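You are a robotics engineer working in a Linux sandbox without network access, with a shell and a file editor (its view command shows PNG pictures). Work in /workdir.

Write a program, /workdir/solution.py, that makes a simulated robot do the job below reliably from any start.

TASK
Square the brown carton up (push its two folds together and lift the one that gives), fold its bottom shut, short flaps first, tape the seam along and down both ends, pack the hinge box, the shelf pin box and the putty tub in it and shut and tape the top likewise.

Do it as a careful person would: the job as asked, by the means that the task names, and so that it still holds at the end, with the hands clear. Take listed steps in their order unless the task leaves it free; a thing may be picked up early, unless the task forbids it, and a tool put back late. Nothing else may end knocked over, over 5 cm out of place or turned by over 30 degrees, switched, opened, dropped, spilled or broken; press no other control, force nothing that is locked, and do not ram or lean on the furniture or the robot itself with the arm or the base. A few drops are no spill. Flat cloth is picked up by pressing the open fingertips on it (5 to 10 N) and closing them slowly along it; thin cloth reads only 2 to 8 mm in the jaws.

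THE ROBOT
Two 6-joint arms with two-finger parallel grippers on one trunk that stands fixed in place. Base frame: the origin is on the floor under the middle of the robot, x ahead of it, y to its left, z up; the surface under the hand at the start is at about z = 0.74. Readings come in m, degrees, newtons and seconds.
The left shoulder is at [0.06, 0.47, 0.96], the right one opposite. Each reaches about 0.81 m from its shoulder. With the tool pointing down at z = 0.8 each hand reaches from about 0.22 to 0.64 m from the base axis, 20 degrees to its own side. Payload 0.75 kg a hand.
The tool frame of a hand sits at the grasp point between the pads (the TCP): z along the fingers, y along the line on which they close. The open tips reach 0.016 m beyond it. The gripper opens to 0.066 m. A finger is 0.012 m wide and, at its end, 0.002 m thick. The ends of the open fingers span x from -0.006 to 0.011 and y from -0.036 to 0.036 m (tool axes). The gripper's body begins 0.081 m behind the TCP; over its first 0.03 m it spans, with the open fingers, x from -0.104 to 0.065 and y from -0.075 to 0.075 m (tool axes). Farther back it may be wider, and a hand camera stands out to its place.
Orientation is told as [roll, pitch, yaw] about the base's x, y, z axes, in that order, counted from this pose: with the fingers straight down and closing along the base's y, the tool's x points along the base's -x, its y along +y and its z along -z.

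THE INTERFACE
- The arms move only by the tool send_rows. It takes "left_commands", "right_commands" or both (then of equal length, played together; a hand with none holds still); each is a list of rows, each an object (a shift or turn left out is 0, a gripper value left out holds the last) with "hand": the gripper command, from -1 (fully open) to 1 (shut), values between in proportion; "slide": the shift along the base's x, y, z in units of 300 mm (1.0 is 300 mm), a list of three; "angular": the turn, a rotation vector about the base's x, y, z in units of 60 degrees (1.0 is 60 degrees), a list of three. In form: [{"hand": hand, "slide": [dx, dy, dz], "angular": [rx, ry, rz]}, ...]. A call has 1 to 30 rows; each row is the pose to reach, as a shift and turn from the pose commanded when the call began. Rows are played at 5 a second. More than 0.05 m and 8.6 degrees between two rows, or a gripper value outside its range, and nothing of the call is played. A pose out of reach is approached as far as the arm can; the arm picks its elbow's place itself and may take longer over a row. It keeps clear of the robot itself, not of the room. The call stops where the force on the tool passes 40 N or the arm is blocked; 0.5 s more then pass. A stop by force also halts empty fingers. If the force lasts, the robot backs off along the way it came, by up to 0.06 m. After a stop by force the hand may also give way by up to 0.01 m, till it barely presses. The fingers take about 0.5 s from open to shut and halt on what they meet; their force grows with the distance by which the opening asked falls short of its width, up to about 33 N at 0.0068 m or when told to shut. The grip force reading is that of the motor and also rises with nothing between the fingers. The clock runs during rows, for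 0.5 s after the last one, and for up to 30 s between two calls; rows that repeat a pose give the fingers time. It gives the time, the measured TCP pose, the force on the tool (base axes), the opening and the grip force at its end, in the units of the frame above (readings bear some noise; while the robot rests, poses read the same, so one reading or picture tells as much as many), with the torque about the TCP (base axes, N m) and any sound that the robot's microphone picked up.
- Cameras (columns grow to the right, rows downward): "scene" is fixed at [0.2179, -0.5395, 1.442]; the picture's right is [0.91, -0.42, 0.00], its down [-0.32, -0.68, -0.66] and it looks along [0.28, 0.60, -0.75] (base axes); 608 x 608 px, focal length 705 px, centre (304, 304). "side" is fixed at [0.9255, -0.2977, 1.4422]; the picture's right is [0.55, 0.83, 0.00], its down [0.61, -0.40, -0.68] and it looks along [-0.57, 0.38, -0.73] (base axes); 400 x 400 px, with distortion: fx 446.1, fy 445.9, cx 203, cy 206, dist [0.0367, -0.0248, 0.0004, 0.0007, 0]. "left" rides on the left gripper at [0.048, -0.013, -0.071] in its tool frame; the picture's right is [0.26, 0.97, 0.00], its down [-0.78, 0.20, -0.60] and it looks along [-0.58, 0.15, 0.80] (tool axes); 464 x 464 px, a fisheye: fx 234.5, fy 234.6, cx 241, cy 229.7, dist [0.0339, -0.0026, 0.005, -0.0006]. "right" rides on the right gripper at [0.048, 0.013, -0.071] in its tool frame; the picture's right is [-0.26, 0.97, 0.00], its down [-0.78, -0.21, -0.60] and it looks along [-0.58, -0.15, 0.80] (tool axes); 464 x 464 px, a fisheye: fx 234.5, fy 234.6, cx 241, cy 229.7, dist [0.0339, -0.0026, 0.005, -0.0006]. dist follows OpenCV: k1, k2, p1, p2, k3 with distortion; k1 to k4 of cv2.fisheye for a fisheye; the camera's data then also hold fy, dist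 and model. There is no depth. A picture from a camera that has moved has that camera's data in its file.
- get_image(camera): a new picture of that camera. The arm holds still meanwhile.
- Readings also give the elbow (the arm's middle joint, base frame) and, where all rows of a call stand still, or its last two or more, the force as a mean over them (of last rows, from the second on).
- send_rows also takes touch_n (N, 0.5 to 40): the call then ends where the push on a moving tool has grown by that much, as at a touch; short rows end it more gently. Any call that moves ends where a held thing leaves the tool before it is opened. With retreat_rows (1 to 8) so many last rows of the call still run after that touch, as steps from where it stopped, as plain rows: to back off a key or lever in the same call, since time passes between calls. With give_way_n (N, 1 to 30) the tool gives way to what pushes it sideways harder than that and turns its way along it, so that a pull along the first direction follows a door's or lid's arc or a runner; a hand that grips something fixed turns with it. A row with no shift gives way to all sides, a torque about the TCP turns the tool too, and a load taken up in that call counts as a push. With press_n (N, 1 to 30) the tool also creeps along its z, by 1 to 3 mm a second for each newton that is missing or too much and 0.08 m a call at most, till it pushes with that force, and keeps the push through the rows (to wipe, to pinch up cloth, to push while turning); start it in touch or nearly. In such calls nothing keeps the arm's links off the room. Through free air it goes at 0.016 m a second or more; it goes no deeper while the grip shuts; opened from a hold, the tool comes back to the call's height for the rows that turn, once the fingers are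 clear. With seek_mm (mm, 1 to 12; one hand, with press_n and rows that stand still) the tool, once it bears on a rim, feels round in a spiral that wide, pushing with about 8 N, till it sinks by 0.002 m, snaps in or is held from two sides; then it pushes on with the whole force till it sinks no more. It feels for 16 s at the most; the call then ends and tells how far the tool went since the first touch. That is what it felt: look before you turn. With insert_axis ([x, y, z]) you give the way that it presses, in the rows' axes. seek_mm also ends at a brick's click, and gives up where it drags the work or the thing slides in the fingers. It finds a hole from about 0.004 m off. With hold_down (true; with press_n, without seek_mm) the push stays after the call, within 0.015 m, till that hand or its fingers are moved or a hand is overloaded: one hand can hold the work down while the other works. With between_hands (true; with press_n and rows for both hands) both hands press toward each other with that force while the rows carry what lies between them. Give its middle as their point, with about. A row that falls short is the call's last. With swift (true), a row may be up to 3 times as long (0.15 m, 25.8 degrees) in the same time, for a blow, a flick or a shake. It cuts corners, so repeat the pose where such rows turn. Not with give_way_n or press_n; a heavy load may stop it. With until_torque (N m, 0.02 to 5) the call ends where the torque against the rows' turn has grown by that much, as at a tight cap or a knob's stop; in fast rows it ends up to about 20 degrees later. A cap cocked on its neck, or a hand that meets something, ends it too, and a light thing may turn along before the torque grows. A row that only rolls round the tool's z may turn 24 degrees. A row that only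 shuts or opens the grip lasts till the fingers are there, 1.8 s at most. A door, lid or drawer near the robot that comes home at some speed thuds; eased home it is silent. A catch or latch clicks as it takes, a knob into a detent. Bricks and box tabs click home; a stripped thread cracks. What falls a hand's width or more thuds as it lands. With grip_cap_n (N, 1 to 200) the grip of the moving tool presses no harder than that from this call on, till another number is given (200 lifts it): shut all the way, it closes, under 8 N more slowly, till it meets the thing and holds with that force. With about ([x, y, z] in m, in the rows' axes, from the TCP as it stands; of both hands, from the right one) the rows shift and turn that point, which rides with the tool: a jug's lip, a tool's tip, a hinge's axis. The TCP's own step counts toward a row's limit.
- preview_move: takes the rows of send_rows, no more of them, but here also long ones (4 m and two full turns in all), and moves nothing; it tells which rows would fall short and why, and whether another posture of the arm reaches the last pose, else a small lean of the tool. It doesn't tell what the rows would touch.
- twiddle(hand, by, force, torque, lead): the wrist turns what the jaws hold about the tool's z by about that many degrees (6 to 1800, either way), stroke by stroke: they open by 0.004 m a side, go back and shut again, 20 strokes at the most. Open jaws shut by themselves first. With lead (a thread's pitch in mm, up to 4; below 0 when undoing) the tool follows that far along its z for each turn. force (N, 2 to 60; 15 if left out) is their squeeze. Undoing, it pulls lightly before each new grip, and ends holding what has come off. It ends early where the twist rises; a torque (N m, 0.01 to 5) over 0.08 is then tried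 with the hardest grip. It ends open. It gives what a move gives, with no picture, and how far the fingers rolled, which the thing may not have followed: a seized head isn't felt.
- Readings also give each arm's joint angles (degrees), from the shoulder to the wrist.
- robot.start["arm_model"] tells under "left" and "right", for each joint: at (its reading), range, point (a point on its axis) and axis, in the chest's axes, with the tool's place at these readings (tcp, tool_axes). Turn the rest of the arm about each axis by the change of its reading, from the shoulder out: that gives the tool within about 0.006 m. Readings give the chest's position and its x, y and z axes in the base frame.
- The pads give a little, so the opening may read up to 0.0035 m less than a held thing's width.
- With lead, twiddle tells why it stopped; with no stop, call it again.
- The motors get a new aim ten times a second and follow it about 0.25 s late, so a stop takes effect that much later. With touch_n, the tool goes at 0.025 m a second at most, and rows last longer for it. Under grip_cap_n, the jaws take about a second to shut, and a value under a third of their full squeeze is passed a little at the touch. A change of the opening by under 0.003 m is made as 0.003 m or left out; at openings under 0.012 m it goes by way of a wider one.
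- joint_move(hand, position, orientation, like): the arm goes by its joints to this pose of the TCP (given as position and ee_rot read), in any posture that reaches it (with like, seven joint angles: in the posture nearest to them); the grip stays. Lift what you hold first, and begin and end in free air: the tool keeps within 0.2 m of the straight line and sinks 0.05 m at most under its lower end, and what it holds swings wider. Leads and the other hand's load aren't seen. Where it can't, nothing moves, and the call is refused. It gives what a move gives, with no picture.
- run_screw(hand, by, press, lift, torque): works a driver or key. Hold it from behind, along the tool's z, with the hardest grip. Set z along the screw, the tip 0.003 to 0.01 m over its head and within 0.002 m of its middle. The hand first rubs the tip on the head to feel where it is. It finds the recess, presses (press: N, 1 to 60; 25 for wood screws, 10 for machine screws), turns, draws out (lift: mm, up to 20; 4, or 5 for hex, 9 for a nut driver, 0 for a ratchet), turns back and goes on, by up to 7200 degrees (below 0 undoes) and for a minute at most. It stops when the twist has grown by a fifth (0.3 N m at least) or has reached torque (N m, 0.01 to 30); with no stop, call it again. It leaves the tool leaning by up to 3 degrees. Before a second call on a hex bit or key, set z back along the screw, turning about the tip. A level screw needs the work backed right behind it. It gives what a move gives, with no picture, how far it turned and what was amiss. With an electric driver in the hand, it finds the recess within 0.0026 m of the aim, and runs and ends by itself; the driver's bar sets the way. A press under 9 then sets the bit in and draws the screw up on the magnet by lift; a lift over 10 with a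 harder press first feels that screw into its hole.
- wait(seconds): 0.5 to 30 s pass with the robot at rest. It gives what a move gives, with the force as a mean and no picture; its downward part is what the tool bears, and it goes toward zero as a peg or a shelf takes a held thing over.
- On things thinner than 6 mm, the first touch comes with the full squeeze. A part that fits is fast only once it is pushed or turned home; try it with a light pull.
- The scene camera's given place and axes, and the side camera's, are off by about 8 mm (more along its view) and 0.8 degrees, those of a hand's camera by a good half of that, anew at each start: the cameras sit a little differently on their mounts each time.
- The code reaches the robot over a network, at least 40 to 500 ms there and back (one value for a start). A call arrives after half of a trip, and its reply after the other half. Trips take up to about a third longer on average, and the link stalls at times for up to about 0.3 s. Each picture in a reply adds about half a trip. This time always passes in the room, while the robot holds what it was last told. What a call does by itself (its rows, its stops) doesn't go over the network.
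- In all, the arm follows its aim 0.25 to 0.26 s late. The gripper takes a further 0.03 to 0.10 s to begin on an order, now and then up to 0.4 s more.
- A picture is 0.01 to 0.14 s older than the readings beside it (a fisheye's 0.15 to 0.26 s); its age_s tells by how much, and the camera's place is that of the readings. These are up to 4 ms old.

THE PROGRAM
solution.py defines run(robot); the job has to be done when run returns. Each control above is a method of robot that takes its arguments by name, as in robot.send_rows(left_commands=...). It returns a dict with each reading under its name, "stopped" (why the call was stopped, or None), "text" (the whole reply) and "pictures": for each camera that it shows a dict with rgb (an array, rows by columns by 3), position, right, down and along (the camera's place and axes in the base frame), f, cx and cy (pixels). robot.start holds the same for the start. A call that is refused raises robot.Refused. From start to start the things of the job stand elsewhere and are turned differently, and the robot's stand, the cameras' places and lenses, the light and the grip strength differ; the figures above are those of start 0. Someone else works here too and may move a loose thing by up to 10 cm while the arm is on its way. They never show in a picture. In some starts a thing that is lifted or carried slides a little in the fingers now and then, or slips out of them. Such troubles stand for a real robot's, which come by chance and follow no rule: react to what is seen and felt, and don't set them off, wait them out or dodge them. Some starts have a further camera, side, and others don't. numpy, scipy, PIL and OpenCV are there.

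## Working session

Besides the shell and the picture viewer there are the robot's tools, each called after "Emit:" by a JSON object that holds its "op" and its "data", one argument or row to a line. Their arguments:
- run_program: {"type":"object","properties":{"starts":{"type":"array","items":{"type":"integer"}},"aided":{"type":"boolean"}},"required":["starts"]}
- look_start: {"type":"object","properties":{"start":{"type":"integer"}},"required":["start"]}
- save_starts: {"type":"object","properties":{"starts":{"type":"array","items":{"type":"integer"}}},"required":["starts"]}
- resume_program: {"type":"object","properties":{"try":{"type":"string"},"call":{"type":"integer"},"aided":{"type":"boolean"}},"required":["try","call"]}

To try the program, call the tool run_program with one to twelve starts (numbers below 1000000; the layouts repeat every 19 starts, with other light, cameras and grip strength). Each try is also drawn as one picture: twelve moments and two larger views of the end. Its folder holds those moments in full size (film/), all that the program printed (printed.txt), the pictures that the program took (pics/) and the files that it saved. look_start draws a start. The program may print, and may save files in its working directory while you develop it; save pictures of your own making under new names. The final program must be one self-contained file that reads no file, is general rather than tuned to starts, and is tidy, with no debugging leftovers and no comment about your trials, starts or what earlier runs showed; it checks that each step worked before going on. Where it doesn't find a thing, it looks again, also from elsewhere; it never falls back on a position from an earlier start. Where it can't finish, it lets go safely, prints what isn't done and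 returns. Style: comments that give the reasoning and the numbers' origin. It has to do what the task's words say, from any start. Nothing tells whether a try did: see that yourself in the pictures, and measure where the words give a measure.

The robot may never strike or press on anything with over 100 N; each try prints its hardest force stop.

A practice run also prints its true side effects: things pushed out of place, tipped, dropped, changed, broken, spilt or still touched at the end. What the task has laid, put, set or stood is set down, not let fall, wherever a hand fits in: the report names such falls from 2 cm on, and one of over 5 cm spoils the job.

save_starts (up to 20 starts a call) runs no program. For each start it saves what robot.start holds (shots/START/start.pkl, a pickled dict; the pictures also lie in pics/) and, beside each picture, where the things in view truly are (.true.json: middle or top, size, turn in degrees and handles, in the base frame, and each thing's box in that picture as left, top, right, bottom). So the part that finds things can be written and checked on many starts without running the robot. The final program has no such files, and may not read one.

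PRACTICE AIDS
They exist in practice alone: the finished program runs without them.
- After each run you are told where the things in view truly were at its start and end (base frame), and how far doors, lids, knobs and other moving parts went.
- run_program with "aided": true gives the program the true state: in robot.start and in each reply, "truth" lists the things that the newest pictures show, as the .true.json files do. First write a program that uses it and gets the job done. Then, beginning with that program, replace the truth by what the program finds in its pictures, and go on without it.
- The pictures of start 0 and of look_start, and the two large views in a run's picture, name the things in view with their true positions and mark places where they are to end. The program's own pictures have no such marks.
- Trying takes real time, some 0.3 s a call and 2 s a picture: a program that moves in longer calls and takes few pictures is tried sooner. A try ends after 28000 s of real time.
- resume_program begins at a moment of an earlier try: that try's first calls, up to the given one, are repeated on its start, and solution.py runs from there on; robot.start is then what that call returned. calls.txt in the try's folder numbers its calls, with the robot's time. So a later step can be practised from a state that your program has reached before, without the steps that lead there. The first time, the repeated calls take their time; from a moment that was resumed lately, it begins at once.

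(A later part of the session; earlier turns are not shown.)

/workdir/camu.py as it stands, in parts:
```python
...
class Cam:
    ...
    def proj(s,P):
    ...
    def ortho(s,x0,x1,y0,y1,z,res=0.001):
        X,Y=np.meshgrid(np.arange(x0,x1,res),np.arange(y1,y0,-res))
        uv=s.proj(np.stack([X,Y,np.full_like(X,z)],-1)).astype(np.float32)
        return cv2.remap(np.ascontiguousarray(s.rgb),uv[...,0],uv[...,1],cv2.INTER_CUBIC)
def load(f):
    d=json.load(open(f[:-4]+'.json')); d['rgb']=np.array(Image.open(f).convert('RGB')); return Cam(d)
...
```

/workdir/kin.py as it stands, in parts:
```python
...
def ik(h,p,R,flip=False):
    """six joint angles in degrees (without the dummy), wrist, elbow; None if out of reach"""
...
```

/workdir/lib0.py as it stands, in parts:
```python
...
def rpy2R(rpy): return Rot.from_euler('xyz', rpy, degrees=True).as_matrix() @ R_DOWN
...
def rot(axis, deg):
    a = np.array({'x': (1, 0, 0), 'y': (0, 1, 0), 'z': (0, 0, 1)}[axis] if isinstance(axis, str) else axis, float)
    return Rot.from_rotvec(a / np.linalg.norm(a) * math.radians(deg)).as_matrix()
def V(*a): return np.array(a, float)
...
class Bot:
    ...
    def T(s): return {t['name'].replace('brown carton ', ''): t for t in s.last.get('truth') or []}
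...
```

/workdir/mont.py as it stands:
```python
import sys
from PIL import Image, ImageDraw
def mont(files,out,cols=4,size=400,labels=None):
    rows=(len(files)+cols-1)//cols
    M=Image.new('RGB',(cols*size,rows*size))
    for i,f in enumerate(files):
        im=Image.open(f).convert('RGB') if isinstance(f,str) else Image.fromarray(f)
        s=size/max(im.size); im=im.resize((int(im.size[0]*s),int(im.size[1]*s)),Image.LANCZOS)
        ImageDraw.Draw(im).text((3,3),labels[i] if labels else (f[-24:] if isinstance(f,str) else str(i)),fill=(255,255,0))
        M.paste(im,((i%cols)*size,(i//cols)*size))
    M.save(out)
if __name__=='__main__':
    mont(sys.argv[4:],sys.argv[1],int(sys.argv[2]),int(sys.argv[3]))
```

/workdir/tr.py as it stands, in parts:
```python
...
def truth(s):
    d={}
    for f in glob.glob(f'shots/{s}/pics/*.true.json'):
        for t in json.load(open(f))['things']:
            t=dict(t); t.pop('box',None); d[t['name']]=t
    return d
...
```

```bash
cd /workdir && cat ex/e6.py && cat ex/e7.py && cat kin.py && cat t2.py && cat camu.py && ls runs ex
```

```text
def down(b,h,x,y,R):
    z=0.745
    b.go(**{h:TP((x,y,z),R)},v=0.06)
    while z>0.72:
        z0=tipnow(b,h)[2]; z-=0.002
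        b.go(**{h:TP((x,y,z),R)})
        if b.force(h)[2]>6 and z0-tipnow(b,h)[2]<0.001: break
    print('touch',h,z,tipnow(b,h),b.force(h)); return tipnow(b,h)[2]
def main(b):
    x=0.38; t=33
    b.go(right=TP((x,-0.222,0.80),RR(0),-0.5),left=TP((x,0.24,0.80),RL(t),-0.5))
    b.go(right=TP((x,-0.222,0.737),RR(0)),v=0.06)
    b.go(right=TP((x,-0.145,0.741),RR(0)),v=0.06); st(b)
    b.go(right=TP((x,-0.165,0.76),RR(t)))
    zr=down(b,'right',x,-0.165,RR(t)); zl=down(b,'left',x,0.24,RL(t)); st(b)
    for dz in (0.003,0.005,0.001,0.007):
        b.go(right=TP((x,-0.165,zr+0.001),RR(t)),left=TP((x,0.24,zl+dz),RL(t))); st(b,dz)
        for i in range(1,7):
            l=min(0.012,max(0,0.006*(i-3)))
            b.go(right=TP((x,-0.165+0.007*i,zr+0.001+l),RR(t)),left=TP((x,0.24-0.007*i,zl+dz+l*2),RL(t)),v=0.06); st(b,i)
            if np.linalg.norm(tipnow(b,'left')-tipnow(b,'right'))<0.36: break
        else: continue
        break
    else: return
    b.pic('side')
    for th,yr in ((60,-0.125),(70,-0.12),(80,-0.11),(90,-0.10),(100,-0.10),(105,-0.10)):
        t=math.radians(th); tl=max(33,th-45)
        b.go(right=TP((x,yr,0.744+tl*0.0001),RR(tl)),left=TP((x,yr+0.224+0.15*math.cos(t),0.742+0.145*math.sin(t)),RL(22+th*0.2)),v=0.05); st(b,th)
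        if th in(90,105): b.pic('side')
    p=b.cmd['left'][0]
    for d in (0.03,0.06,0.09,0.13):
        b.go(left=(p+V(0,d,0),None),v=0.05); st(b)
    b.took(b.r.wait(seconds=5)); b.tell()
    b.pic('side')
def main(b):
    rng=np.random.default_rng(int(b.r.start['left_position'][0]*1e4)); D=[]
    def rec(): D.append({h:(b.cmd[h],b.pose(h),b.last[h+'_joint angles'],b.last[h+'_wrist_force'],b.last[h+'_moment']) for h in ('left','right')})
    rec()
    for i in range(14):
        T={}
        for h,s in (('left',1),('right',-1)):
            T[h]=(V(rng.uniform(0.30,0.42),s*rng.uniform(0.13,0.25),rng.uniform(0.87,1.0)),rot('y',rng.uniform(-25,15))@rot('x',-s*rng.uniform(0,40))@rot('z',-s*rng.uniform(-40,50))@R_DOWN)
        b.go(**T); rec()
        b.took(b.r.wait(seconds=0.5)); rec()
        b.pic('left'); b.pic('right')
        for k in range(5):
            a=(0.002,0.005,0.01,0.02,0.005)[k]
            b.go(**{h:(b.cmd[h][0]+rng.normal(size=3)*a*0.6,rot(rng.normal(size=3),a*200)@b.cmd[h][1]) for h in T}); rec()
    pickle.dump(D,open('D.pkl','wb'))
import numpy as np, math
from scipy.spatial.transform import Rotation as Rot
from lib0 import rot,V,R_DOWN,rpy2R,frame,unit
UP,FORE,HAND,OFF=0.3059,0.300,0.1997,11.31
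def ik(h,p,R,flip=False):
    """six joint angles in degrees (without the dummy), wrist, elbow; None if out of reach"""
    s=1 if h=='right' else -1
    M=np.diag([1,s,1.]); p=M@p; R=M@R@M
    w=p-HAND*R[:,2]; d=w-V(0.06,-0.47,0.96)
    q1=math.degrees(math.atan2(d[1],d[0])); r=math.hypot(d[0],d[1]); D=math.hypot(r,d[2])
    if D>UP+FORE-1e-4 or D<0.05: return None
    el=math.degrees(math.atan2(d[2],r))
    a=math.degrees(math.acos((UP*UP+D*D-FORE*FORE)/(2*UP*D))); b=math.degrees(math.acos((FORE*FORE+D*D-UP*UP)/(2*FORE*D)))
    q2=90-(el+a)-OFF; fe=el-b; q4=90-q2-fe
    F=rot('z',q1)@rot('y',-fe)
    z=F.T@R[:,2]
    q6=math.degrees(math.acos(np.clip(z[0],-1,1))); q5=math.degrees(math.atan2(z[1],-z[2]))
    if flip: q6=-q6; q5=q5-180 if q5>0 else q5+180
    G=F@rot('x',q5)@rot('y',q6); y=G.T@R[:,1]
    q7=math.degrees(math.atan2(y[2],y[1]))
    e=w-FORE*F[:,0]
    return np.array([q1,q2,q4,q5,q6,q7]),M@w,M@e,D
LO=np.array([-175,-104,2,-175,-105,-175]);HI=np.array([175,70,178,175,126,175])
if __name__=='__main__':
    print(ik('right',V(0.4172,-0.3307,0.9236),rpy2R([0.5,34.8,-0.2])),[16.2, 31.4, 77.5, 10.1, 104.5, 16.1])
    print(ik('left',V(0.3783,0.1264,0.85),rpy2R([-1.4,0.3,-89.6])),[46.8, 31.0, 86.1, 0.9, 64.1, -43.2])
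    print(ik('left',V(0.3752,0.1992,0.8158),rot('x',-25)@rot('z',-90)@R_DOWN),[30,22,115,38,37,-90])
import pickle,glob,numpy as np
from kin import *
np.set_printoptions(precision=2,suppress=True,linewidth=170)
for f in sorted(glob.glob('runs/01[123]*/D.pkl')):
  D=pickle.load(open(f,'rb'))
  for h in ('left','right'):
    C=np.array([ik(h,*d[h][0])[0] for d in D]); Q=np.array([ik(h,*d[h][1])[0] for d in D]); J=np.array([np.delete(d[h][2],2) for d in D])
    E=C-Q; dQ=np.diff(Q,axis=0); E=E[1:]
    print(f,h,'ik-joint',(Q-J).mean(0),(Q-J).std(0))
    o=[]
    for j in range(6):
        p=dQ[:,j]>0.3; n=dQ[:,j]<-0.3
        o.append(f'{E[p,j].mean():.2f}({E[p,j].std():.2f})/{E[n,j].mean():.2f}({E[n,j].std():.2f})')
    print('   ',' '.join(o),' creep',np.abs(dQ[1::7]).mean(0))
import numpy as np, cv2, json, pickle
from PIL import Image
from scipy.spatial.transform import Rotation as Rot
class Cam:
    def __init__(s,d):
        s.d=d; s.rgb=d.get('rgb'); s.p=np.array(d['position'],float)
        R=np.stack([d['right'],d['down'],d['along']],1); U,_,Vt=np.linalg.svd(R); s.R=U@Vt
        s.f=np.array([d['f'],d.get('fy',d['f'])]); s.c=np.array([d['cx'],d['cy']]); s.k=d.get('dist'); s.fish=d.get('model')=='fisheye'
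    def proj(s,P):
        Q=(np.asarray(P,float)-s.p)@s.R
        if s.fish:
            r=np.hypot(Q[...,0],Q[...,1])+1e-12; t=np.arctan2(r,Q[...,2]); k=s.k
            xy=Q[...,:2]*(t*(1+k[0]*t**2+k[1]*t**4+k[2]*t**6+k[3]*t**8)/r)[...,None]
        else:
            xy=Q[...,:2]/np.maximum(Q[...,2:],1e-3)
            if s.k is not None:
                k=s.k; x,y=xy[...,0],xy[...,1]; r2=np.minimum(x*x+y*y,1.5); a=1+k[0]*r2+k[1]*r2**2+k[4]*r2**3
                xy=np.stack([x*a+2*k[2]*x*y+k[3]*(r2+2*x*x),y*a+k[2]*(r2+2*y*y)+2*k[3]*x*y],-1)
        return xy*s.f+s.c-0.5
    def ray(s,uv):
        xy=(np.asarray(uv,float)+0.5-s.c)/s.f
        if s.fish:
            rd=np.linalg.norm(xy,axis=-1)+1e-12; t=rd.copy(); k=s.k
            for _ in range(12): t=rd/(1+k[0]*t**2+k[1]*t**4+k[2]*t**6+k[3]*t**8)
            d=np.concatenate([xy*(np.sin(t)/rd)[...,None],np.cos(t)[...,None]],-1)
        else:
            if s.k is not None:
                sh=xy.shape; xy=cv2.undistortPoints(xy.reshape(-1,1,2),np.eye(3),np.array(s.k)).reshape(sh)
            d=np.concatenate([xy,np.ones_like(xy[...,:1])],-1); d/=np.linalg.norm(d,axis=-1,keepdims=True)
        return d@s.R.T
    def on_z(s,uv,z):
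        d=s.ray(uv); return s.p+d*((z-s.p[2])/d[...,2])[...,None]
    def ortho(s,x0,x1,y0,y1,z,res=0.001):
        X,Y=np.meshgrid(np.arange(x0,x1,res),np.arange(y1,y0,-res))
        uv=s.proj(np.stack([X,Y,np.full_like(X,z)],-1)).astype(np.float32)
        return cv2.remap(np.ascontiguousarray(s.rgb),uv[...,0],uv[...,1],cv2.INTER_CUBIC)
def load(f):
    d=json.load(open(f[:-4]+'.json')); d['rgb']=np.array(Image.open(f).convert('RGB')); return Cam(d)
def grid(im,x0,x1,y0,y1,res,step=0.05):
    im=im.copy()
    for x in np.arange(np.ceil(x0/step)*step,x1,step):
        u=int(round((x-x0)/res)); cv2.line(im,(u,0),(u,im.shape[0]),(0,255,0),1); cv2.putText(im,f'{x:.2f}',(u+2,12),0,0.4,(255,255,0))
    for y in np.arange(np.ceil(y0/step)*step,y1,step):
        v=int(round((y1-y)/res)); cv2.line(im,(0,v),(im.shape[1],v),(0,255,0),1); cv2.putText(im,f'{y:.2f}',(2,v-2),0,0.4,(255,255,0))
    return im
ex:
e1.py
e2.py
e3.py
e4.py
e5.py
e6.py
e7.py
g.py

runs:
002_start0
003_start0
004_start0
005_start0
006_start0
007_start0
008_start0
009_start0
010_start0
011_start0
011_start1
011_start9
```

View /workdir/start0/pics/000_scene.png

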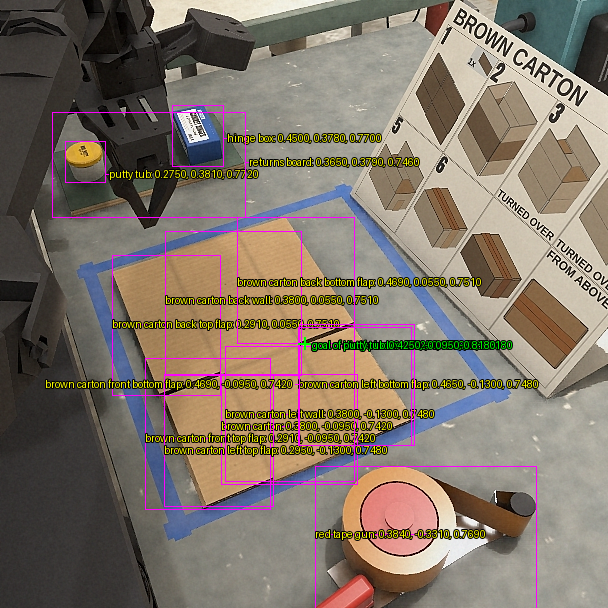

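```bash
cd /workdir && cat tr.py; ls shots/0 shots/0/pics; python3 -c "
import json
for t in json.load(open('shots/0/pics/000_scene.true.json')): print(t)
"; python3 mont.py v/a.png 5 380 shots/{0,1,2,3,4,5,6,7,8,9,10,11,12,13,14}/pics/000_scene.png
```

```text
import json,glob,pickle
def truth(s):
    d={}
    for f in glob.glob(f'shots/{s}/pics/*.true.json'):
        for t in json.load(open(f))['things']:
            t=dict(t); t.pop('box',None); d[t['name']]=t
    return d
if __name__=='__main__':
    for k,v in sorted(truth(0).items()): print(v)
    for s in range(19):
        d=truth(s); st=pickle.load(open(f'shots/{s}/start.pkl','rb'))
        print(s, list(st['pictures']), st['left_position'], st['right_position'], st['chest position'], st['pictures']['scene']['position'])
        for n in ['brown carton','brown carton inside','red tape gun','hinge box','shelf pin box','putty tub','returns board']:
            if n in d: print('   ',n,{k:v for k,v in d[n].items() if k not in('name','tilt')})
        print('    other', [n for n in d if not n.startswith('brown carton') and n not in ['red tape gun','hinge box','shelf pin box','putty tub','returns board']])
shots/0:
pics
start.pkl

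shots/0/pics:
000_left.json
000_left.png
000_left.true.json
000_right.json
000_right.png
000_right.true.json
000_scene.json
000_scene.png
000_scene.true.json
000_side.json
000_side.png
000_side.true.json
time_s
things
```

View /workdir/v/a.png

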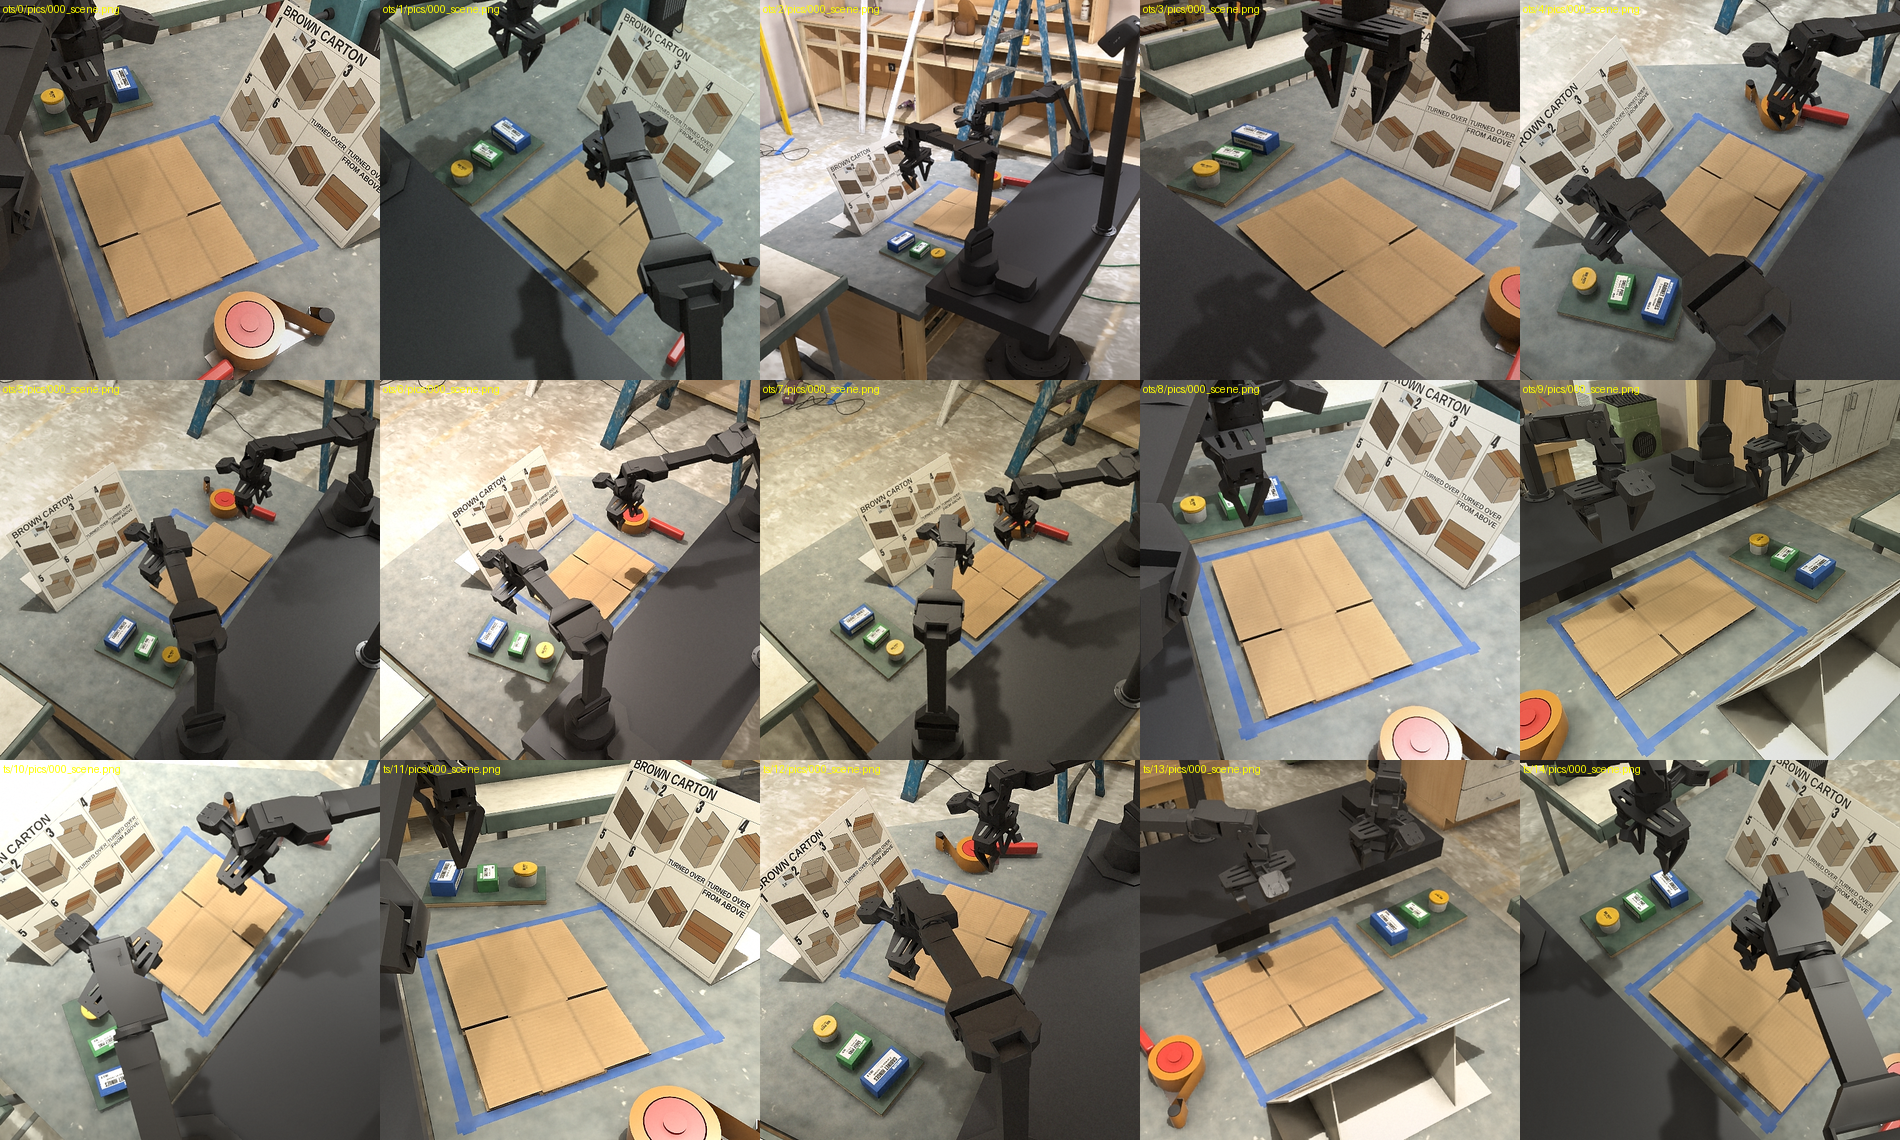

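```bash
cd /workdir && cat > t3.py <<'E'
import pickle,glob,numpy as np
from kin import *
from scipy.optimize import least_squares
np.set_printoptions(precision=2,suppress=True,linewidth=170)
for f in sorted(glob.glob('runs/01[123]*/D.pkl')):
  D=pickle.load(open(f,'rb'))
  for h in ('left','right'):
    Q=np.array([ik(h,*d[h][1])[0] for d in D]); dQ=np.diff(Q,axis=0)
    S=np.where(dQ>0.15,1,np.where(dQ<-0.15,-1,0))
    def err(x):
        C=np.array([ik(h,d[h][0][0]+x[:3]/1000,Rot.from_rotvec(x[3:6],degrees=True).as_matrix()@d[h][0][1] if 0 else d[h][0][1]@Rot.from_rotvec(x[3:6],degrees=True).as_matrix())[0] for d in D])
        return (C-Q)[1:]
    def res(x): return ((err(x)-x[6:12]-S*x[12:18])*(S!=0)).ravel()
    r=least_squares(lambda x:np.r_[res(x),x[:12]*0.05],np.zeros(18),loss='soft_l1',f_scale=0.1)
    x=r.x; R=res(x).reshape(-1,6)
    print(f,h,'off',x[:6],'bias',x[6:12],'band',x[12:],'sd',np.array([R[S[:,j]!=0,j].std() for j in range(6)]))
    if 'start0' in f and h=='left':
        E=err(x)
        for i in range(30): print(i,dQ[i],E[i],D[i+1][h][3])
E
python3 t3.py
```

```text
runs/011_start0/D.pkl left off [ 1.11 -1.65  5.59  0.66 -0.73  0.03] bias [ 0.1  -0.66 -0.6   0.1  -0.01  0.03] band [0.1  0.59 0.47 0.19 0.22 0.22] sd [0.14 0.29 0.25 0.31 0.23 0.32]
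0 [ -1.43  -3.48  17.89  -1.46 -39.52 -30.98] [-0.02 -1.24 -0.07  0.18 -0.49 -0.29] [4.6, -4.4, 0.3]
1 [ 0.02 -0.05  0.12 -0.03 -0.16  0.04] [-0.04 -1.19 -0.18  0.21 -0.33 -0.32] [3.8, -3.6, 0.6]
2 [-0.01 -0.06  0.03  0.    0.03 -0.01] [-0.03 -1.18 -0.25  0.67 -0.08 -0.53] [4.8, -4.0, 0.7]
3 [ 0.64 -0.04  0.1  -0.1  -0.05  0.02] [ 0.32  0.02 -0.99 -0.28 -0.1   0.23] [-3.4, 3.0, -1.3]
4 [-1.27  2.39 -4.02  0.93  2.95 -3.61] [ 0.04  0.12 -1.35  0.13  0.2   0.1 ] [-5.3, 2.5, -2.0]
5 [-3.52  1.18 -0.99  6.59  0.63 -6.85] [-0.02 -0.06 -1.12  0.6  -0.12 -0.2 ] [-4.3, 3.2, -1.4]
6 [ 0.46 -0.03 -0.44  0.01  0.01  1.62] [ 0.13 -0.09 -1.05 -0.08 -0.26  0.03] [-3.5, 2.3, -2.0]
7 [-14.15   2.9   16.67  43.95   6.71 -49.25] [-0.05  0.04 -0.28  0.57  0.48  0.05] [0.5, -0.5, 1.8]
8 [-0.02  0.03  0.1   0.27  0.09 -0.04] [-0.02  0.   -0.38  0.3   0.4   0.09] [1.1, -0.7, 1.1]
9 [ 0.06  0.72 -0.01 -0.04  0.27  0.78] [ 0.09 -0.08 -1.03  0.09  0.07 -0.08] [-3.4, 1.9, -0.4]
10 [-0.71  0.92 -0.46  0.7   0.29 -0.63] [-0.04  0.09 -1.01  0.38  0.02 -0.4 ] [-5.5, 1.5, 1.0]
11 [ 0.17  2.4  -2.95 -0.13  1.98  0.31] [ 0.42  0.04 -1.26 -0.02  0.15  0.46] [-4.7, 1.2, 0.5]
12 [ 0.7   5.04 -4.44 -0.82  2.41  2.4 ] [ 0.37 -0.19 -1.22 -0.1   0.36  0.71] [-4.6, 1.7, 0.2]
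13 [ 0.08  0.54 -0.3  -0.13 -0.25  0.58] [ 0.09 -0.13 -1.06  0.64 -0.17  0.05] [-4.0, 1.7, 1.0]
14 [  1.15  -6.77  -0.16  -4.2  -10.79  78.72] [ 0.32 -1.41 -0.9   0.05 -0.31  0.32] [-0.5, 0.3, -3.3]
15 [ 0.01  0.07 -0.21 -0.14  0.02  0.12] [ 0.31 -1.48 -0.69  0.2  -0.33  0.2 ] [0.3, 0.1, -3.1]
16 [ 0.24 -0.41  0.05  0.06 -0.45  0.35] [ 0.22 -1.19 -0.43  0.32  0.07  0.09] [5.0, -3.0, -0.6]
17 [-1.06 -0.42 -0.01  0.04  2.01 -0.19] [-0.05 -1.32 -0.49  0.37  0.25 -0.4 ] [2.8, -0.1, -2.5]
18 [ 0.67  0.   -2.35 -0.49  1.33  0.41] [ 0.12 -0.83 -1.25 -0.2   0.43 -0.  ] [-1.2, -0.2, -2.2]
19 [-0.02  0.04  0.64 -2.22  1.28  0.77] [-0.39 -0.42  0.13  0.14  0.48 -0.13] [1.8, -1.2, 1.0]
20 [-0.63  0.64  0.16  0.56  0.75 -0.42] [-0.15 -0.34 -0.19  0.13  0.37 -0.13] [0.0, -0.5, 1.1]
21 [ 16.29   0.53  -5.   -33.55  11.52 -30.1 ] [ 0.18 -1.15 -0.9  -0.23 -0.08 -0.18] [-0.2, 0.7, -2.9]
22 [ 0.03 -0.04 -0.05 -0.12  0.   -0.02] [ 0.15 -1.11 -0.86 -0.11 -0.08 -0.16] [-0.6, 1.1, -4.2]
23 [ 0.1   0.02 -0.07 -0.02 -0.13 -0.11] [ 0.06 -1.08 -0.56  0.34 -0.3  -0.36] [0.6, -0.8, -1.7]
24 [-0.16  0.   -0.05  1.02 -0.35 -1.32] [-0.18 -1.18 -0.24  0.23 -0.43 -0.25] [2.7, -1.8, -1.5]
25 [-0.39 -0.64  0.87  0.39 -2.03 -1.61] [-0.14 -1.23 -0.32  0.41 -0.06 -0.3 ] [5.4, -3.7, -1.2]
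26 [-0.73 -0.01 -1.59  2.37  4.8  -0.02] [-0.06 -1.2  -1.21  0.51  0.36  0.22] [0.1, -1.0, -3.3]
27 [-0.19 -0.02 -0.31  1.18 -0.19  0.07] [ 0.04 -0.33 -1.24  0.19 -0.11  0.26] [-2.9, 3.0, -0.6]
28 [ -4.69   0.37  22.52  52.12 -46.55   0.54] [ 0.41 -0.15 -0.01  0.29 -0.39  0.42] [1.7, 0.1, 1.5]
29 [ 0.03  0.02  0.15  0.68 -0.25 -0.15] [ 0.38 -0.17 -0.16 -0.39 -0.14  0.57] [1.0, 0.0, 2.2]
runs/011_start0/D.pkl right off [-0.77 -1.   11.   -1.33 -0.62  0.07] bias [-0.08 -1.17 -0.42  0.24  0.26 -0.07] band [0.09 0.57 0.41 0.25 0.22 0.12] sd [0.16 0.2  0.22 0.25 0.23 0.31]
runs/011_start1/D.pkl left off [ 0.52  0.47  7.26  0.24 -0.96 -0.04] bias [-0.11 -0.85 -0.4   0.05  0.09 -0.04] band [0.19 0.59 0.38 0.19 0.22 0.2 ] sd [0.11 0.32 0.21 0.24 0.22 0.29]
runs/011_start1/D.pkl right off [-0.76 -1.63 11.58 -1.06 -0.84  0.03] bias [-0.1  -1.2  -0.13 -0.    0.12 -0.03] band [0.12 0.64 0.46 0.23 0.29 0.18] sd [0.12 0.27 0.22 0.28 0.19 0.34]
runs/011_start9/D.pkl left off [ 1.53  1.21  8.62  0.3  -1.01 -0.1 ] bias [-0.19 -0.86 -0.54  0.04  0.24 -0.1 ] band [0.14 0.63 0.55 0.26 0.28 0.19] sd [0.11 0.21 0.21 0.25 0.25 0.33]
runs/011_start9/D.pkl right off [-1.04  1.31 10.24 -1.07 -0.69 -0.04] bias [ 0.22 -0.76 -0.19  0.05 -0.16  0.04] band [0.13 0.57 0.44 0.21 0.24 0.15] sd [0.12 0.17 0.25 0.32 0.22 0.38]
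```

```bash
cd /workdir
cat > t4.py <<'E'
import pickle,sys,numpy as np,cv2
from camu import *
from lib0 import rpy2R
from scipy.optimize import least_squares
from scipy.sparse import lil_matrix
np.set_printoptions(precision=1,suppress=True,linewidth=170)
L=pickle.load(open(sys.argv[1]+'/log.pkl','rb'))
C=[Cam(r['pictures'][c]) for _,c,r,_ in L]
x0,x1,y0,y1,res=0.19,0.62,-0.5,0.5,0.001
sift=cv2.SIFT_create(3000,contrastThreshold=0.015); F=[]
ims=[]
for c in C:
    im=c.ortho(x0,x1,y0,y1,0.745,res); ims.append(im)
    k,d=sift.detectAndCompute(cv2.cvtColor(im,cv2.COLOR_RGB2GRAY),None)
    P=np.array([[x0+p.pt[0]*res,y1-p.pt[1]*res,0.745] for p in k]); F.append((P,d))
cv2.imwrite('v/a.png',cv2.resize(np.hstack(ims[:8]),None,fx=.5,fy=.5)[...,::-1])
M=[]
for i in range(len(C)):
  for j in range(i):
    m=[a for a,b in cv2.BFMatcher().knnMatch(F[i][1],F[j][1],k=2) if a.distance<0.75*b.distance]
    A=np.array([F[i][0][a.queryIdx] for a in m]).reshape(-1,3);B=np.array([F[j][0][a.trainIdx] for a in m]).reshape(-1,3)
    ok=np.linalg.norm(A-B,axis=1)<0.08; A,B=A[ok],B[ok]
    if len(A)<12: continue
    H,inl=cv2.findHomography(A[:,:2]*1000,B[:,:2]*1000,cv2.RANSAC,2.0)
    if H is None or inl.sum()<10: continue
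    inl=inl.ravel()>0
    for a,b in list(zip(A[inl],B[inl]))[::max(1,inl.sum()//25)]: M.append((i,j,a-C[i].p,b-C[j].p))
I=np.array([m[0] for m in M]);J=np.array([m[1] for m in M]);A=np.array([m[2] for m in M]);B=np.array([m[3] for m in M])
P0=np.array([c.p for c in C]); n=len(C); print(len(M),np.bincount(np.r_[I,J]))
def hz(i,d):
    uv=C[i].proj(C[i].p+d).astype(int); r=C[i].rgb[np.clip(uv[1],0,463),np.clip(uv[0],0,463)].astype(float)
    return 0.752 if r[0]>1.3*r[2] else 0.74
Zs=np.array([hz(m[0],m[2]) for m in M])
def res_(x):
    x=x.reshape(n,6); R=Rot.from_rotvec(x[:,:3],degrees=True).as_matrix(); P=P0+x[:,3:]/1000
    def g(I,A):
        d=np.einsum('nij,nj->ni',R[I],A); return (P[I]+d*((Zs-P[I,2])/d[:,2])[:,None])[:,:2]
    s=(P0[:,2]-.74).mean()/(P[:,2]-.74).mean()
    return np.r_[((g(I,A)-g(J,B))*1000*s).ravel(),(x*[.01,.01,.01,.03,.03,.03]).ravel()]
r=least_squares(res_,np.zeros(6*n),loss='soft_l1',f_scale=0.7,max_nfev=40); x=r.x.reshape(n,6); print('med',np.median(np.abs(r.fun)))
out=[]
for h in ('left','right'):
  for i in range(n):
    if L[i][1]!=h: continue
    rd=L[i][3]; Rt=rpy2R(rd[h+'_ee_rot']); pt=np.array(rd[h+'_position'])
    dR=Rot.from_rotvec(x[i,:3],degrees=True).as_matrix()
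    tcp=(P0[i]+x[i,3:]/1000+dR@(pt-P0[i])-pt)*1000
    print(h[0],'rot base',x[i,:3],'tool',Rt.T@x[i,:3],'dcam',x[i,3:],'dtcp',tcp,np.round(rd[h+'_joint angles']))
    out.append((h,x[i],P0[i],rd))
pickle.dump(out,open(sys.argv[1]+'/ba.pkl','wb'))
E
time python3 t4.py runs/011_start0
```

```text
4833 [342 351 262 349 501 285 396 471 379 417 296 264 396 372 403 388 347 355 375 300 268 368 302 254 336 210 320 359]
med 0.4697971600792137
l rot base [2.7 2.1 2.5] tool [-2.2  3.1 -1.9] dcam [-5.2  6.3 13. ] dtcp [-5.8 11.6  9.3] [ 38.  -0.   0. 110.  -2.  46.   8.]
l rot base [-0.5 -0.1  2.1] tool [-0.3 -1.5 -1.5] dcam [-19.4   5.7   4.5] dtcp [-17.    6.8   5. ] [ 20.   6.   0. 121.  50.  57. -50.]
l rot base [-0.1  0.3  2. ] tool [ 0.6 -0.7 -1.7] dcam [-14.   11.8   3.1] dtcp [-14.1  12.8   3. ] [ 22.   9.   0. 113.  45.  51.  33.]
l rot base [0.5 0.7 2.7] tool [ 0.1  0.5 -2.8] dcam [-16.1   7.9   5.1] dtcp [-16.2  10.4   4.4] [ 37.   9.   0. 106.  10.  67.   3.]
l rot base [-0.2  0.1  1.9] tool [ 0.2 -1.  -1.6] dcam [-12.7   4.7   3.6] dtcp [-12.5   6.4   3.5] [ 31.   9.   0. 128.  67.  22.   1.]
l rot base [-1.1 -0.9  3. ] tool [ 1.  -0.8 -3.1] dcam [-17.1  18.   -3.7] dtcp [-17.8  19.4  -3.6] [ 43.   6.   0. 118.  -8.  43.  83.]
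l rot base [1.1 0.2 2.5] tool [-2.   0.2 -1.7] dcam [-14.1   4.1   4.2] dtcp [-12.3   7.6   3.1] [ 40.  -6.   0. 126.  24.  28. -13.]
l rot base [-0.6  0.1  2.3] tool [ 1.1 -0.3 -2. ] dcam [-19.5   9.7   0.4] dtcp [-19.6  10.    0.3] [ 27.  10.   0. 116.  27.  58.  29.]
l rot base [1.2 0.9 2.4] tool [-1.9  0.6 -2.1] dcam [-12.5  12.6   2.2] dtcp [-13.4  16.7   1. ] [ 33.   6.   0. 115.   1.  39.  28.]
l rot base [1.1 0.2 2.4] tool [-1.9  0.3 -1.8] dcam [-12.    2.6   4.3] dtcp [-10.    5.9   3.1] [ 45.  -3.   0. 124.  23.  26. -13.]
l rot base [0.1 0.8 2.4] tool [ 0.6 -0.  -2.4] dcam [-18.6   5.7   4.6] dtcp [-18.3   7.    4.2] [ 33.  11.   0. 115.  19.  62. -17.]
l rot base [0.5 0.1 2.2] tool [-1.4 -0.  -1.8] dcam [-15.7  10.2   4.2] dtcp [-13.5  12.5   3.6] [ 27.   2.   0. 111.  35.  46. -44.]
l rot base [0.4 0.6 2.3] tool [-0.2  0.1 -2.4] dcam [-9.8  6.8  5.6] dtcp [-8.8  8.9  4.9] [ 42.  10.   0. 101.  18.  64. -10.]
l rot base [ 0.1 -0.   2. ] tool [ 0.1 -1.3 -1.5] dcam [-12.    4.2   5.5] dtcp [-10.7   5.7   5.5] [ 34.   1.   0. 114.  44.  56.   8.]
r rot base [-1.8 -0.3  5.8] tool [ 0.5 -0.2 -6.1] dcam [13.9 -3.   7.8] dtcp [16.2  1.   8.7] [ 40.   5.   0. 108.  -7.  55.  59.]
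r rot base [-1.4 -0.4  6.3] tool [ 0.3  3.5 -5.4] dcam [13.2 -9.   9.4] dtcp [ 9.5 -4.3  8.9] [ 31.  -3.   0. 115.  38.  48.   4.]
r rot base [-1.2 -0.3  6.4] tool [ 1.   3.8 -5.2] dcam [ 12.2 -13.3  10.4] dtcp [  7.8 -10.1   9.8] [ 37.  -1.   0. 115.  40.  54.   5.]
r rot base [-1.5 -0.7  5.8] tool [ 0.1  0.5 -6. ] dcam [ 13.9 -13.3   8.2] dtcp [11.3 -9.1  8.1] [ 48.   2.   0. 109.  -2.  54.  11.]
r rot base [-1.6 -0.3  6.1] tool [ 1.5  1.5 -5.9] dcam [12.5 -7.  10.6] dtcp [11.8 -3.8 10.6] [ 38.   4.   0. 104.  14.  61.  33.]
r rot base [-1.7 -0.4  6.1] tool [ 0.6  1.1 -6.2] dcam [ 19.9 -11.8   8.3] dtcp [17.4 -8.1  7.8] [ 36.   4.   0. 118.   5.  49.  -0.]
r rot base [-1.5 -0.1  6.1] tool [ 3.1  0.7 -5.5] dcam [12.5 -2.9 12.7] dtcp [13.  -2.2 12.9] [37. 15.  0. 87. 19. 81. 44.]
r rot base [-1.6 -0.4  6.1] tool [ 1.6  1.4 -5.9] dcam [ 11.3 -10.5  10.3] dtcp [ 9.8 -7.9 10.1] [ 45.  10.   0. 100.  12.  66.  21.]
r rot base [-1.3 -0.1  6.5] tool [ 2.2  3.5 -5.3] dcam [ 15.1 -10.3  12.2] dtcp [13.3 -6.4 11.9] [ 31. -15.   0. 132.  44.  42.  32.]
r rot base [-1.7 -0.3  5.9] tool [ 0.8  1.4 -6. ] dcam [17.6 -5.8  9.8] dtcp [15.4 -2.4  9.3] [33. 10.  0. 96. 10. 64.  4.]
r rot base [-1.6 -0.3  6.2] tool [-0.3  2.3 -5.9] dcam [ 15.5 -12.7   7.7] dtcp [13.1 -7.3  7.3] [ 38.  -9.   0. 128.  17.  35.  17.]
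r rot base [-1.6 -0.4  6.1] tool [ 0.1  1.1 -6.2] dcam [ 12.5 -13.4   6.9] dtcp [11.5 -8.4  7. ] [ 49.   1.   0. 124.   0.  38.  39.]
r rot base [-1.4 -0.1  6.3] tool [ 2.4  0.1 -6. ] dcam [13.4  0.4  9.7] dtcp [15.6  1.5 10.2] [ 35.  13.   0. 101.  15.  63.  60.]
r rot base [-1.5 -0.2  6.3] tool [ 1.7  2.6 -5.7] dcam [11.6  1.  10.6] dtcp [11.4  4.7 10.7] [ 33.   5.   0. 107.  27.  44.  48.]
real	0m14.268s
user	0m24.494s
sys	0m0.532s
```

View /workdir/v/a.png

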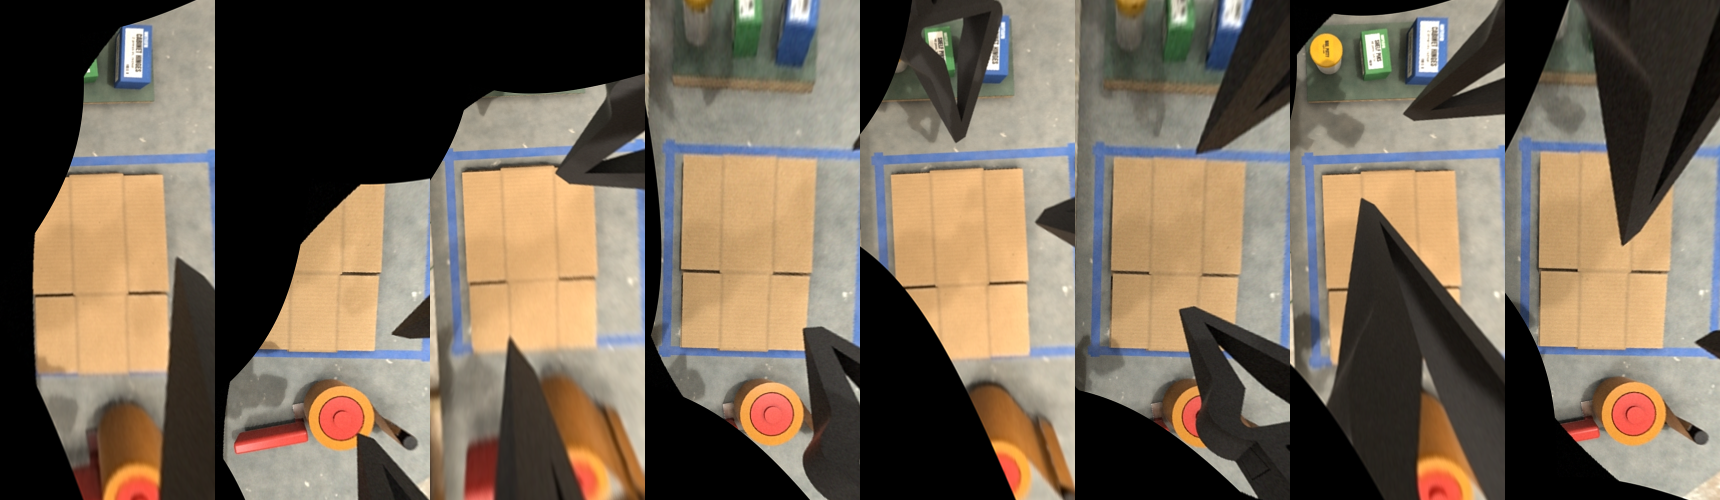

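```bash
cd /workdir && python3 t4.py runs/011_start1 | head -2 && python3 t4.py runs/011_start9 | head -2 && cat > t5.py <<'E'
import pickle,sys,numpy as np,cv2
from camu import *
from lib0 import rpy2R,rot,V
from kin import ik
from tr import truth
np.set_printoptions(precision=1,suppress=True,linewidth=170)
mos=[]
for s in (0,1,9):
    d=f'runs/011_start{s}'
    L=pickle.load(open(d+'/log.pkl','rb')); out=pickle.load(open(d+'/ba.pkl','rb'))
    L=[l for h in ('left','right') for l in L if l[1]==h]
    C=[]
    for l,o in zip(L,out):
        c=Cam(l[2]['pictures'][l[1]]); c.R=Rot.from_rotvec(o[1][:3],degrees=True).as_matrix()@c.R; c.p=c.p+o[1][3:]/1000; C.append(c)
    x0,x1,y0,y1,res=0.15,0.62,-0.35,0.35,0.001
    S=np.array([c.ortho(x0,x1,y0,y1,0.751,res) for c in C]).astype(np.float32); S[S.max(-1)<70]=np.nan
    m=np.nan_to_num(np.nanmedian(S,0)).astype(np.uint8); mos.append(m)
    k=(m[...,0]>1.3*m[...,2].astype(float)).astype(np.uint8); k=cv2.morphologyEx(k,cv2.MORPH_OPEN,np.ones((5,5)))
    cn=max(cv2.findContours(k,cv2.RETR_EXTERNAL,cv2.CHAIN_APPROX_NONE)[0],key=cv2.contourArea); (u,v),(w,h),a=cv2.minAreaRect(cn)
    if w>h: w,h,a=h,w,a-90
    if a<-45: a+=180
    t=truth(s)['brown carton']; print(t,(u,v),(w,h),a, L[0][3]['chest position'],L[0][3]['chest axes'])
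    cm=V(x0+u*res,y1-v*res,0.751); ct=V(*t['centre'][:2],0.751)+rot('z',t['yaw']-90)@V(0,0.075,0)
    G=rot('z',t['yaw']-90+a); sc=0.372/(h*res)
    for h in ('left','right'):
      E=[]
      for l,o,c in zip(L,out,C):
        if l[1]!=h: continue
        rd=l[3]; Rt=rpy2R(rd[h+'_ee_rot']); pt=np.array(rd[h+'_position'])
        dR=G@Rot.from_rotvec(o[1][:3],degrees=True).as_matrix(); pc=ct+sc*G@(c.p-cm); p=pc+dR@(pt-o[2])
        q=ik(h,pt,Rt)[0]; e=ik(h,p,dR@Rt)[0]-q
        E.append(np.r_[e,(p-pt)*1000,Rot.from_matrix(dR).as_rotvec(degrees=True)])
        if s==0 and h=='left' or s==1 and h=='right': print(q.round(),E[-1])
      print(s,h,'mean',np.mean(E,0),'\n     sd',np.std(E,0))
cv2.imwrite('v/a.png',np.hstack(mos)[...,::-1])
E
python3 t5.py 2>&1 | grep -v -i warn
```

```text
5806 [407 486 439 556 310 382 414 445 401 468 407 600 333 571 365 579 275 393 360 426 182 394 421 423 416 379 313 467]
med 0.46414712495888455
5360 [339 412 279 467 330 548 425 426 305 360 308 449 287 477 266 486 141 416 319 496 345 438 314 457 397 503 298 432]
med 0.34463914151846187
  m=np.nan_to_num(np.nanmedian(S,0)).astype(np.uint8); mos.append(m)
{'name': 'brown carton', 'centre': [0.38, -0.095, 0.742], 'size': [0.22, 0.101, 0.004], 'yaw': 90.0, 'tilt': 0, 'foot_top_z': [0.74, 0.743]} (235.54025268554688, 365.174560546875) (266.0632019042969, 385.6008605957031) -4.844001770019531 [-0.0, -0.0001, 0.9599] [[1.0, 0.0, 0.0], [0.0, 1.0, 0.0], [0.0, 0.0, 1.0]]
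[ 38.  -1. 110.  -2.  46.   8.] [-0.6  3.5 -5.   0.4  4.8 -3.4 10.3 -3.7 -0.8  2.8  2.  -2.3]
[ 20.   6. 121.  50.  57. -50.] [ 0.4  1.8 -1.6  0.   1.4 -2.   1.3 -5.3 -2.7 -0.5 -0.  -2.7]
[ 22.   9. 113.  45.  51.  33.] [-0.2  2.  -1.4  0.3  1.7 -2.8  1.3 -2.1 -6.3 -0.1  0.3 -2.9]
[ 37.   9. 106.  10.  67.   3.] [-0.2  1.3 -0.9 -0.2  0.8 -2.2  2.3  0.7 -4.4  0.5  0.7 -2.1]
[ 31.   9. 128.  67.  22.   1.] [-0.4  1.8 -1.7  0.1  2.3 -2.6  2.3 -5.7 -3.3 -0.2  0.1 -3. ]
[ 43.   6. 118.  -8.  43.  83.] [ -1.7  -0.4   3.3   1.   -4.6  -3.8   1.2   9.5 -10.7  -1.1  -0.9  -1.8]
[ 40.  -6. 126.  24.  28. -13.] [-0.6  1.7 -1.2  1.5  1.2 -4.   3.2 -2.2 -5.5  1.1  0.2 -2.4]
[ 27.  10. 116.  27.  58.  29.] [-0.3  1.4 -0.1  0.6 -0.  -3.5  0.1  0.3 -7.4 -0.6  0.1 -2.6]
[ 33.   6. 115.   1.  39.  29.] [-0.7  2.  -1.7  0.8  1.1 -3.7  5.5  0.2 -6.6  1.3  0.9 -2.4]
[ 45.  -3. 124.  23.  26. -13.] [-0.7  1.7 -1.3  1.6  1.4 -4.3  3.5 -1.9 -5.1  1.1  0.1 -2.5]
[ 33.  11. 115.  19.  62. -17.] [ 0.1  1.6 -1.5 -0.3  1.3 -2.   2.1 -1.7 -3.   0.2  0.8 -2.5]
[ 27.   2. 111.  35.  46. -44.] [ 0.1  1.7 -1.2  0.4  1.1 -2.6  1.3 -4.  -5.8  0.5  0.1 -2.6]
[ 42.  10. 101.  18.  64.  -9.] [-0.6  1.6 -1.3  0.1  1.4 -2.9  3.9  0.8 -4.4  0.5  0.6 -2.5]
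[ 34.   1. 114.  44.  56.   9.] [-0.5  1.9 -1.3  0.2  1.7 -3.   2.6 -0.8 -5.   0.1 -0.  -2.9]
0 left mean [-0.4  1.7 -1.2  0.5  1.1 -3.1  2.9 -1.1 -5.1  0.4  0.4 -2.5] 
     sd [0.5 0.8 1.6 0.5 1.9 0.7 2.4 3.6 2.3 0.9 0.6 0.3]
0 right mean [ 1.1 -0.1 -0.1 -1.8  0.9  0.8 -4.9  0.2 -0.3 -1.5 -0.2  1.3] 
     sd [0.2 0.3 0.5 0.3 0.3 0.4 1.  2.  0.9 0.2 0.2 0.2]
Traceback (most recent call last):
  File "/workdir/t5.py", line 22, in <module>
    t=truth(s)['brown carton']; print(t,(u,v),(w,h),a, L[0][3]['chest position'],L[0][3]['chest axes'])
      ~~~~~~~~^^^^^^^^^^^^^^^^
KeyError: 'brown carton'
```

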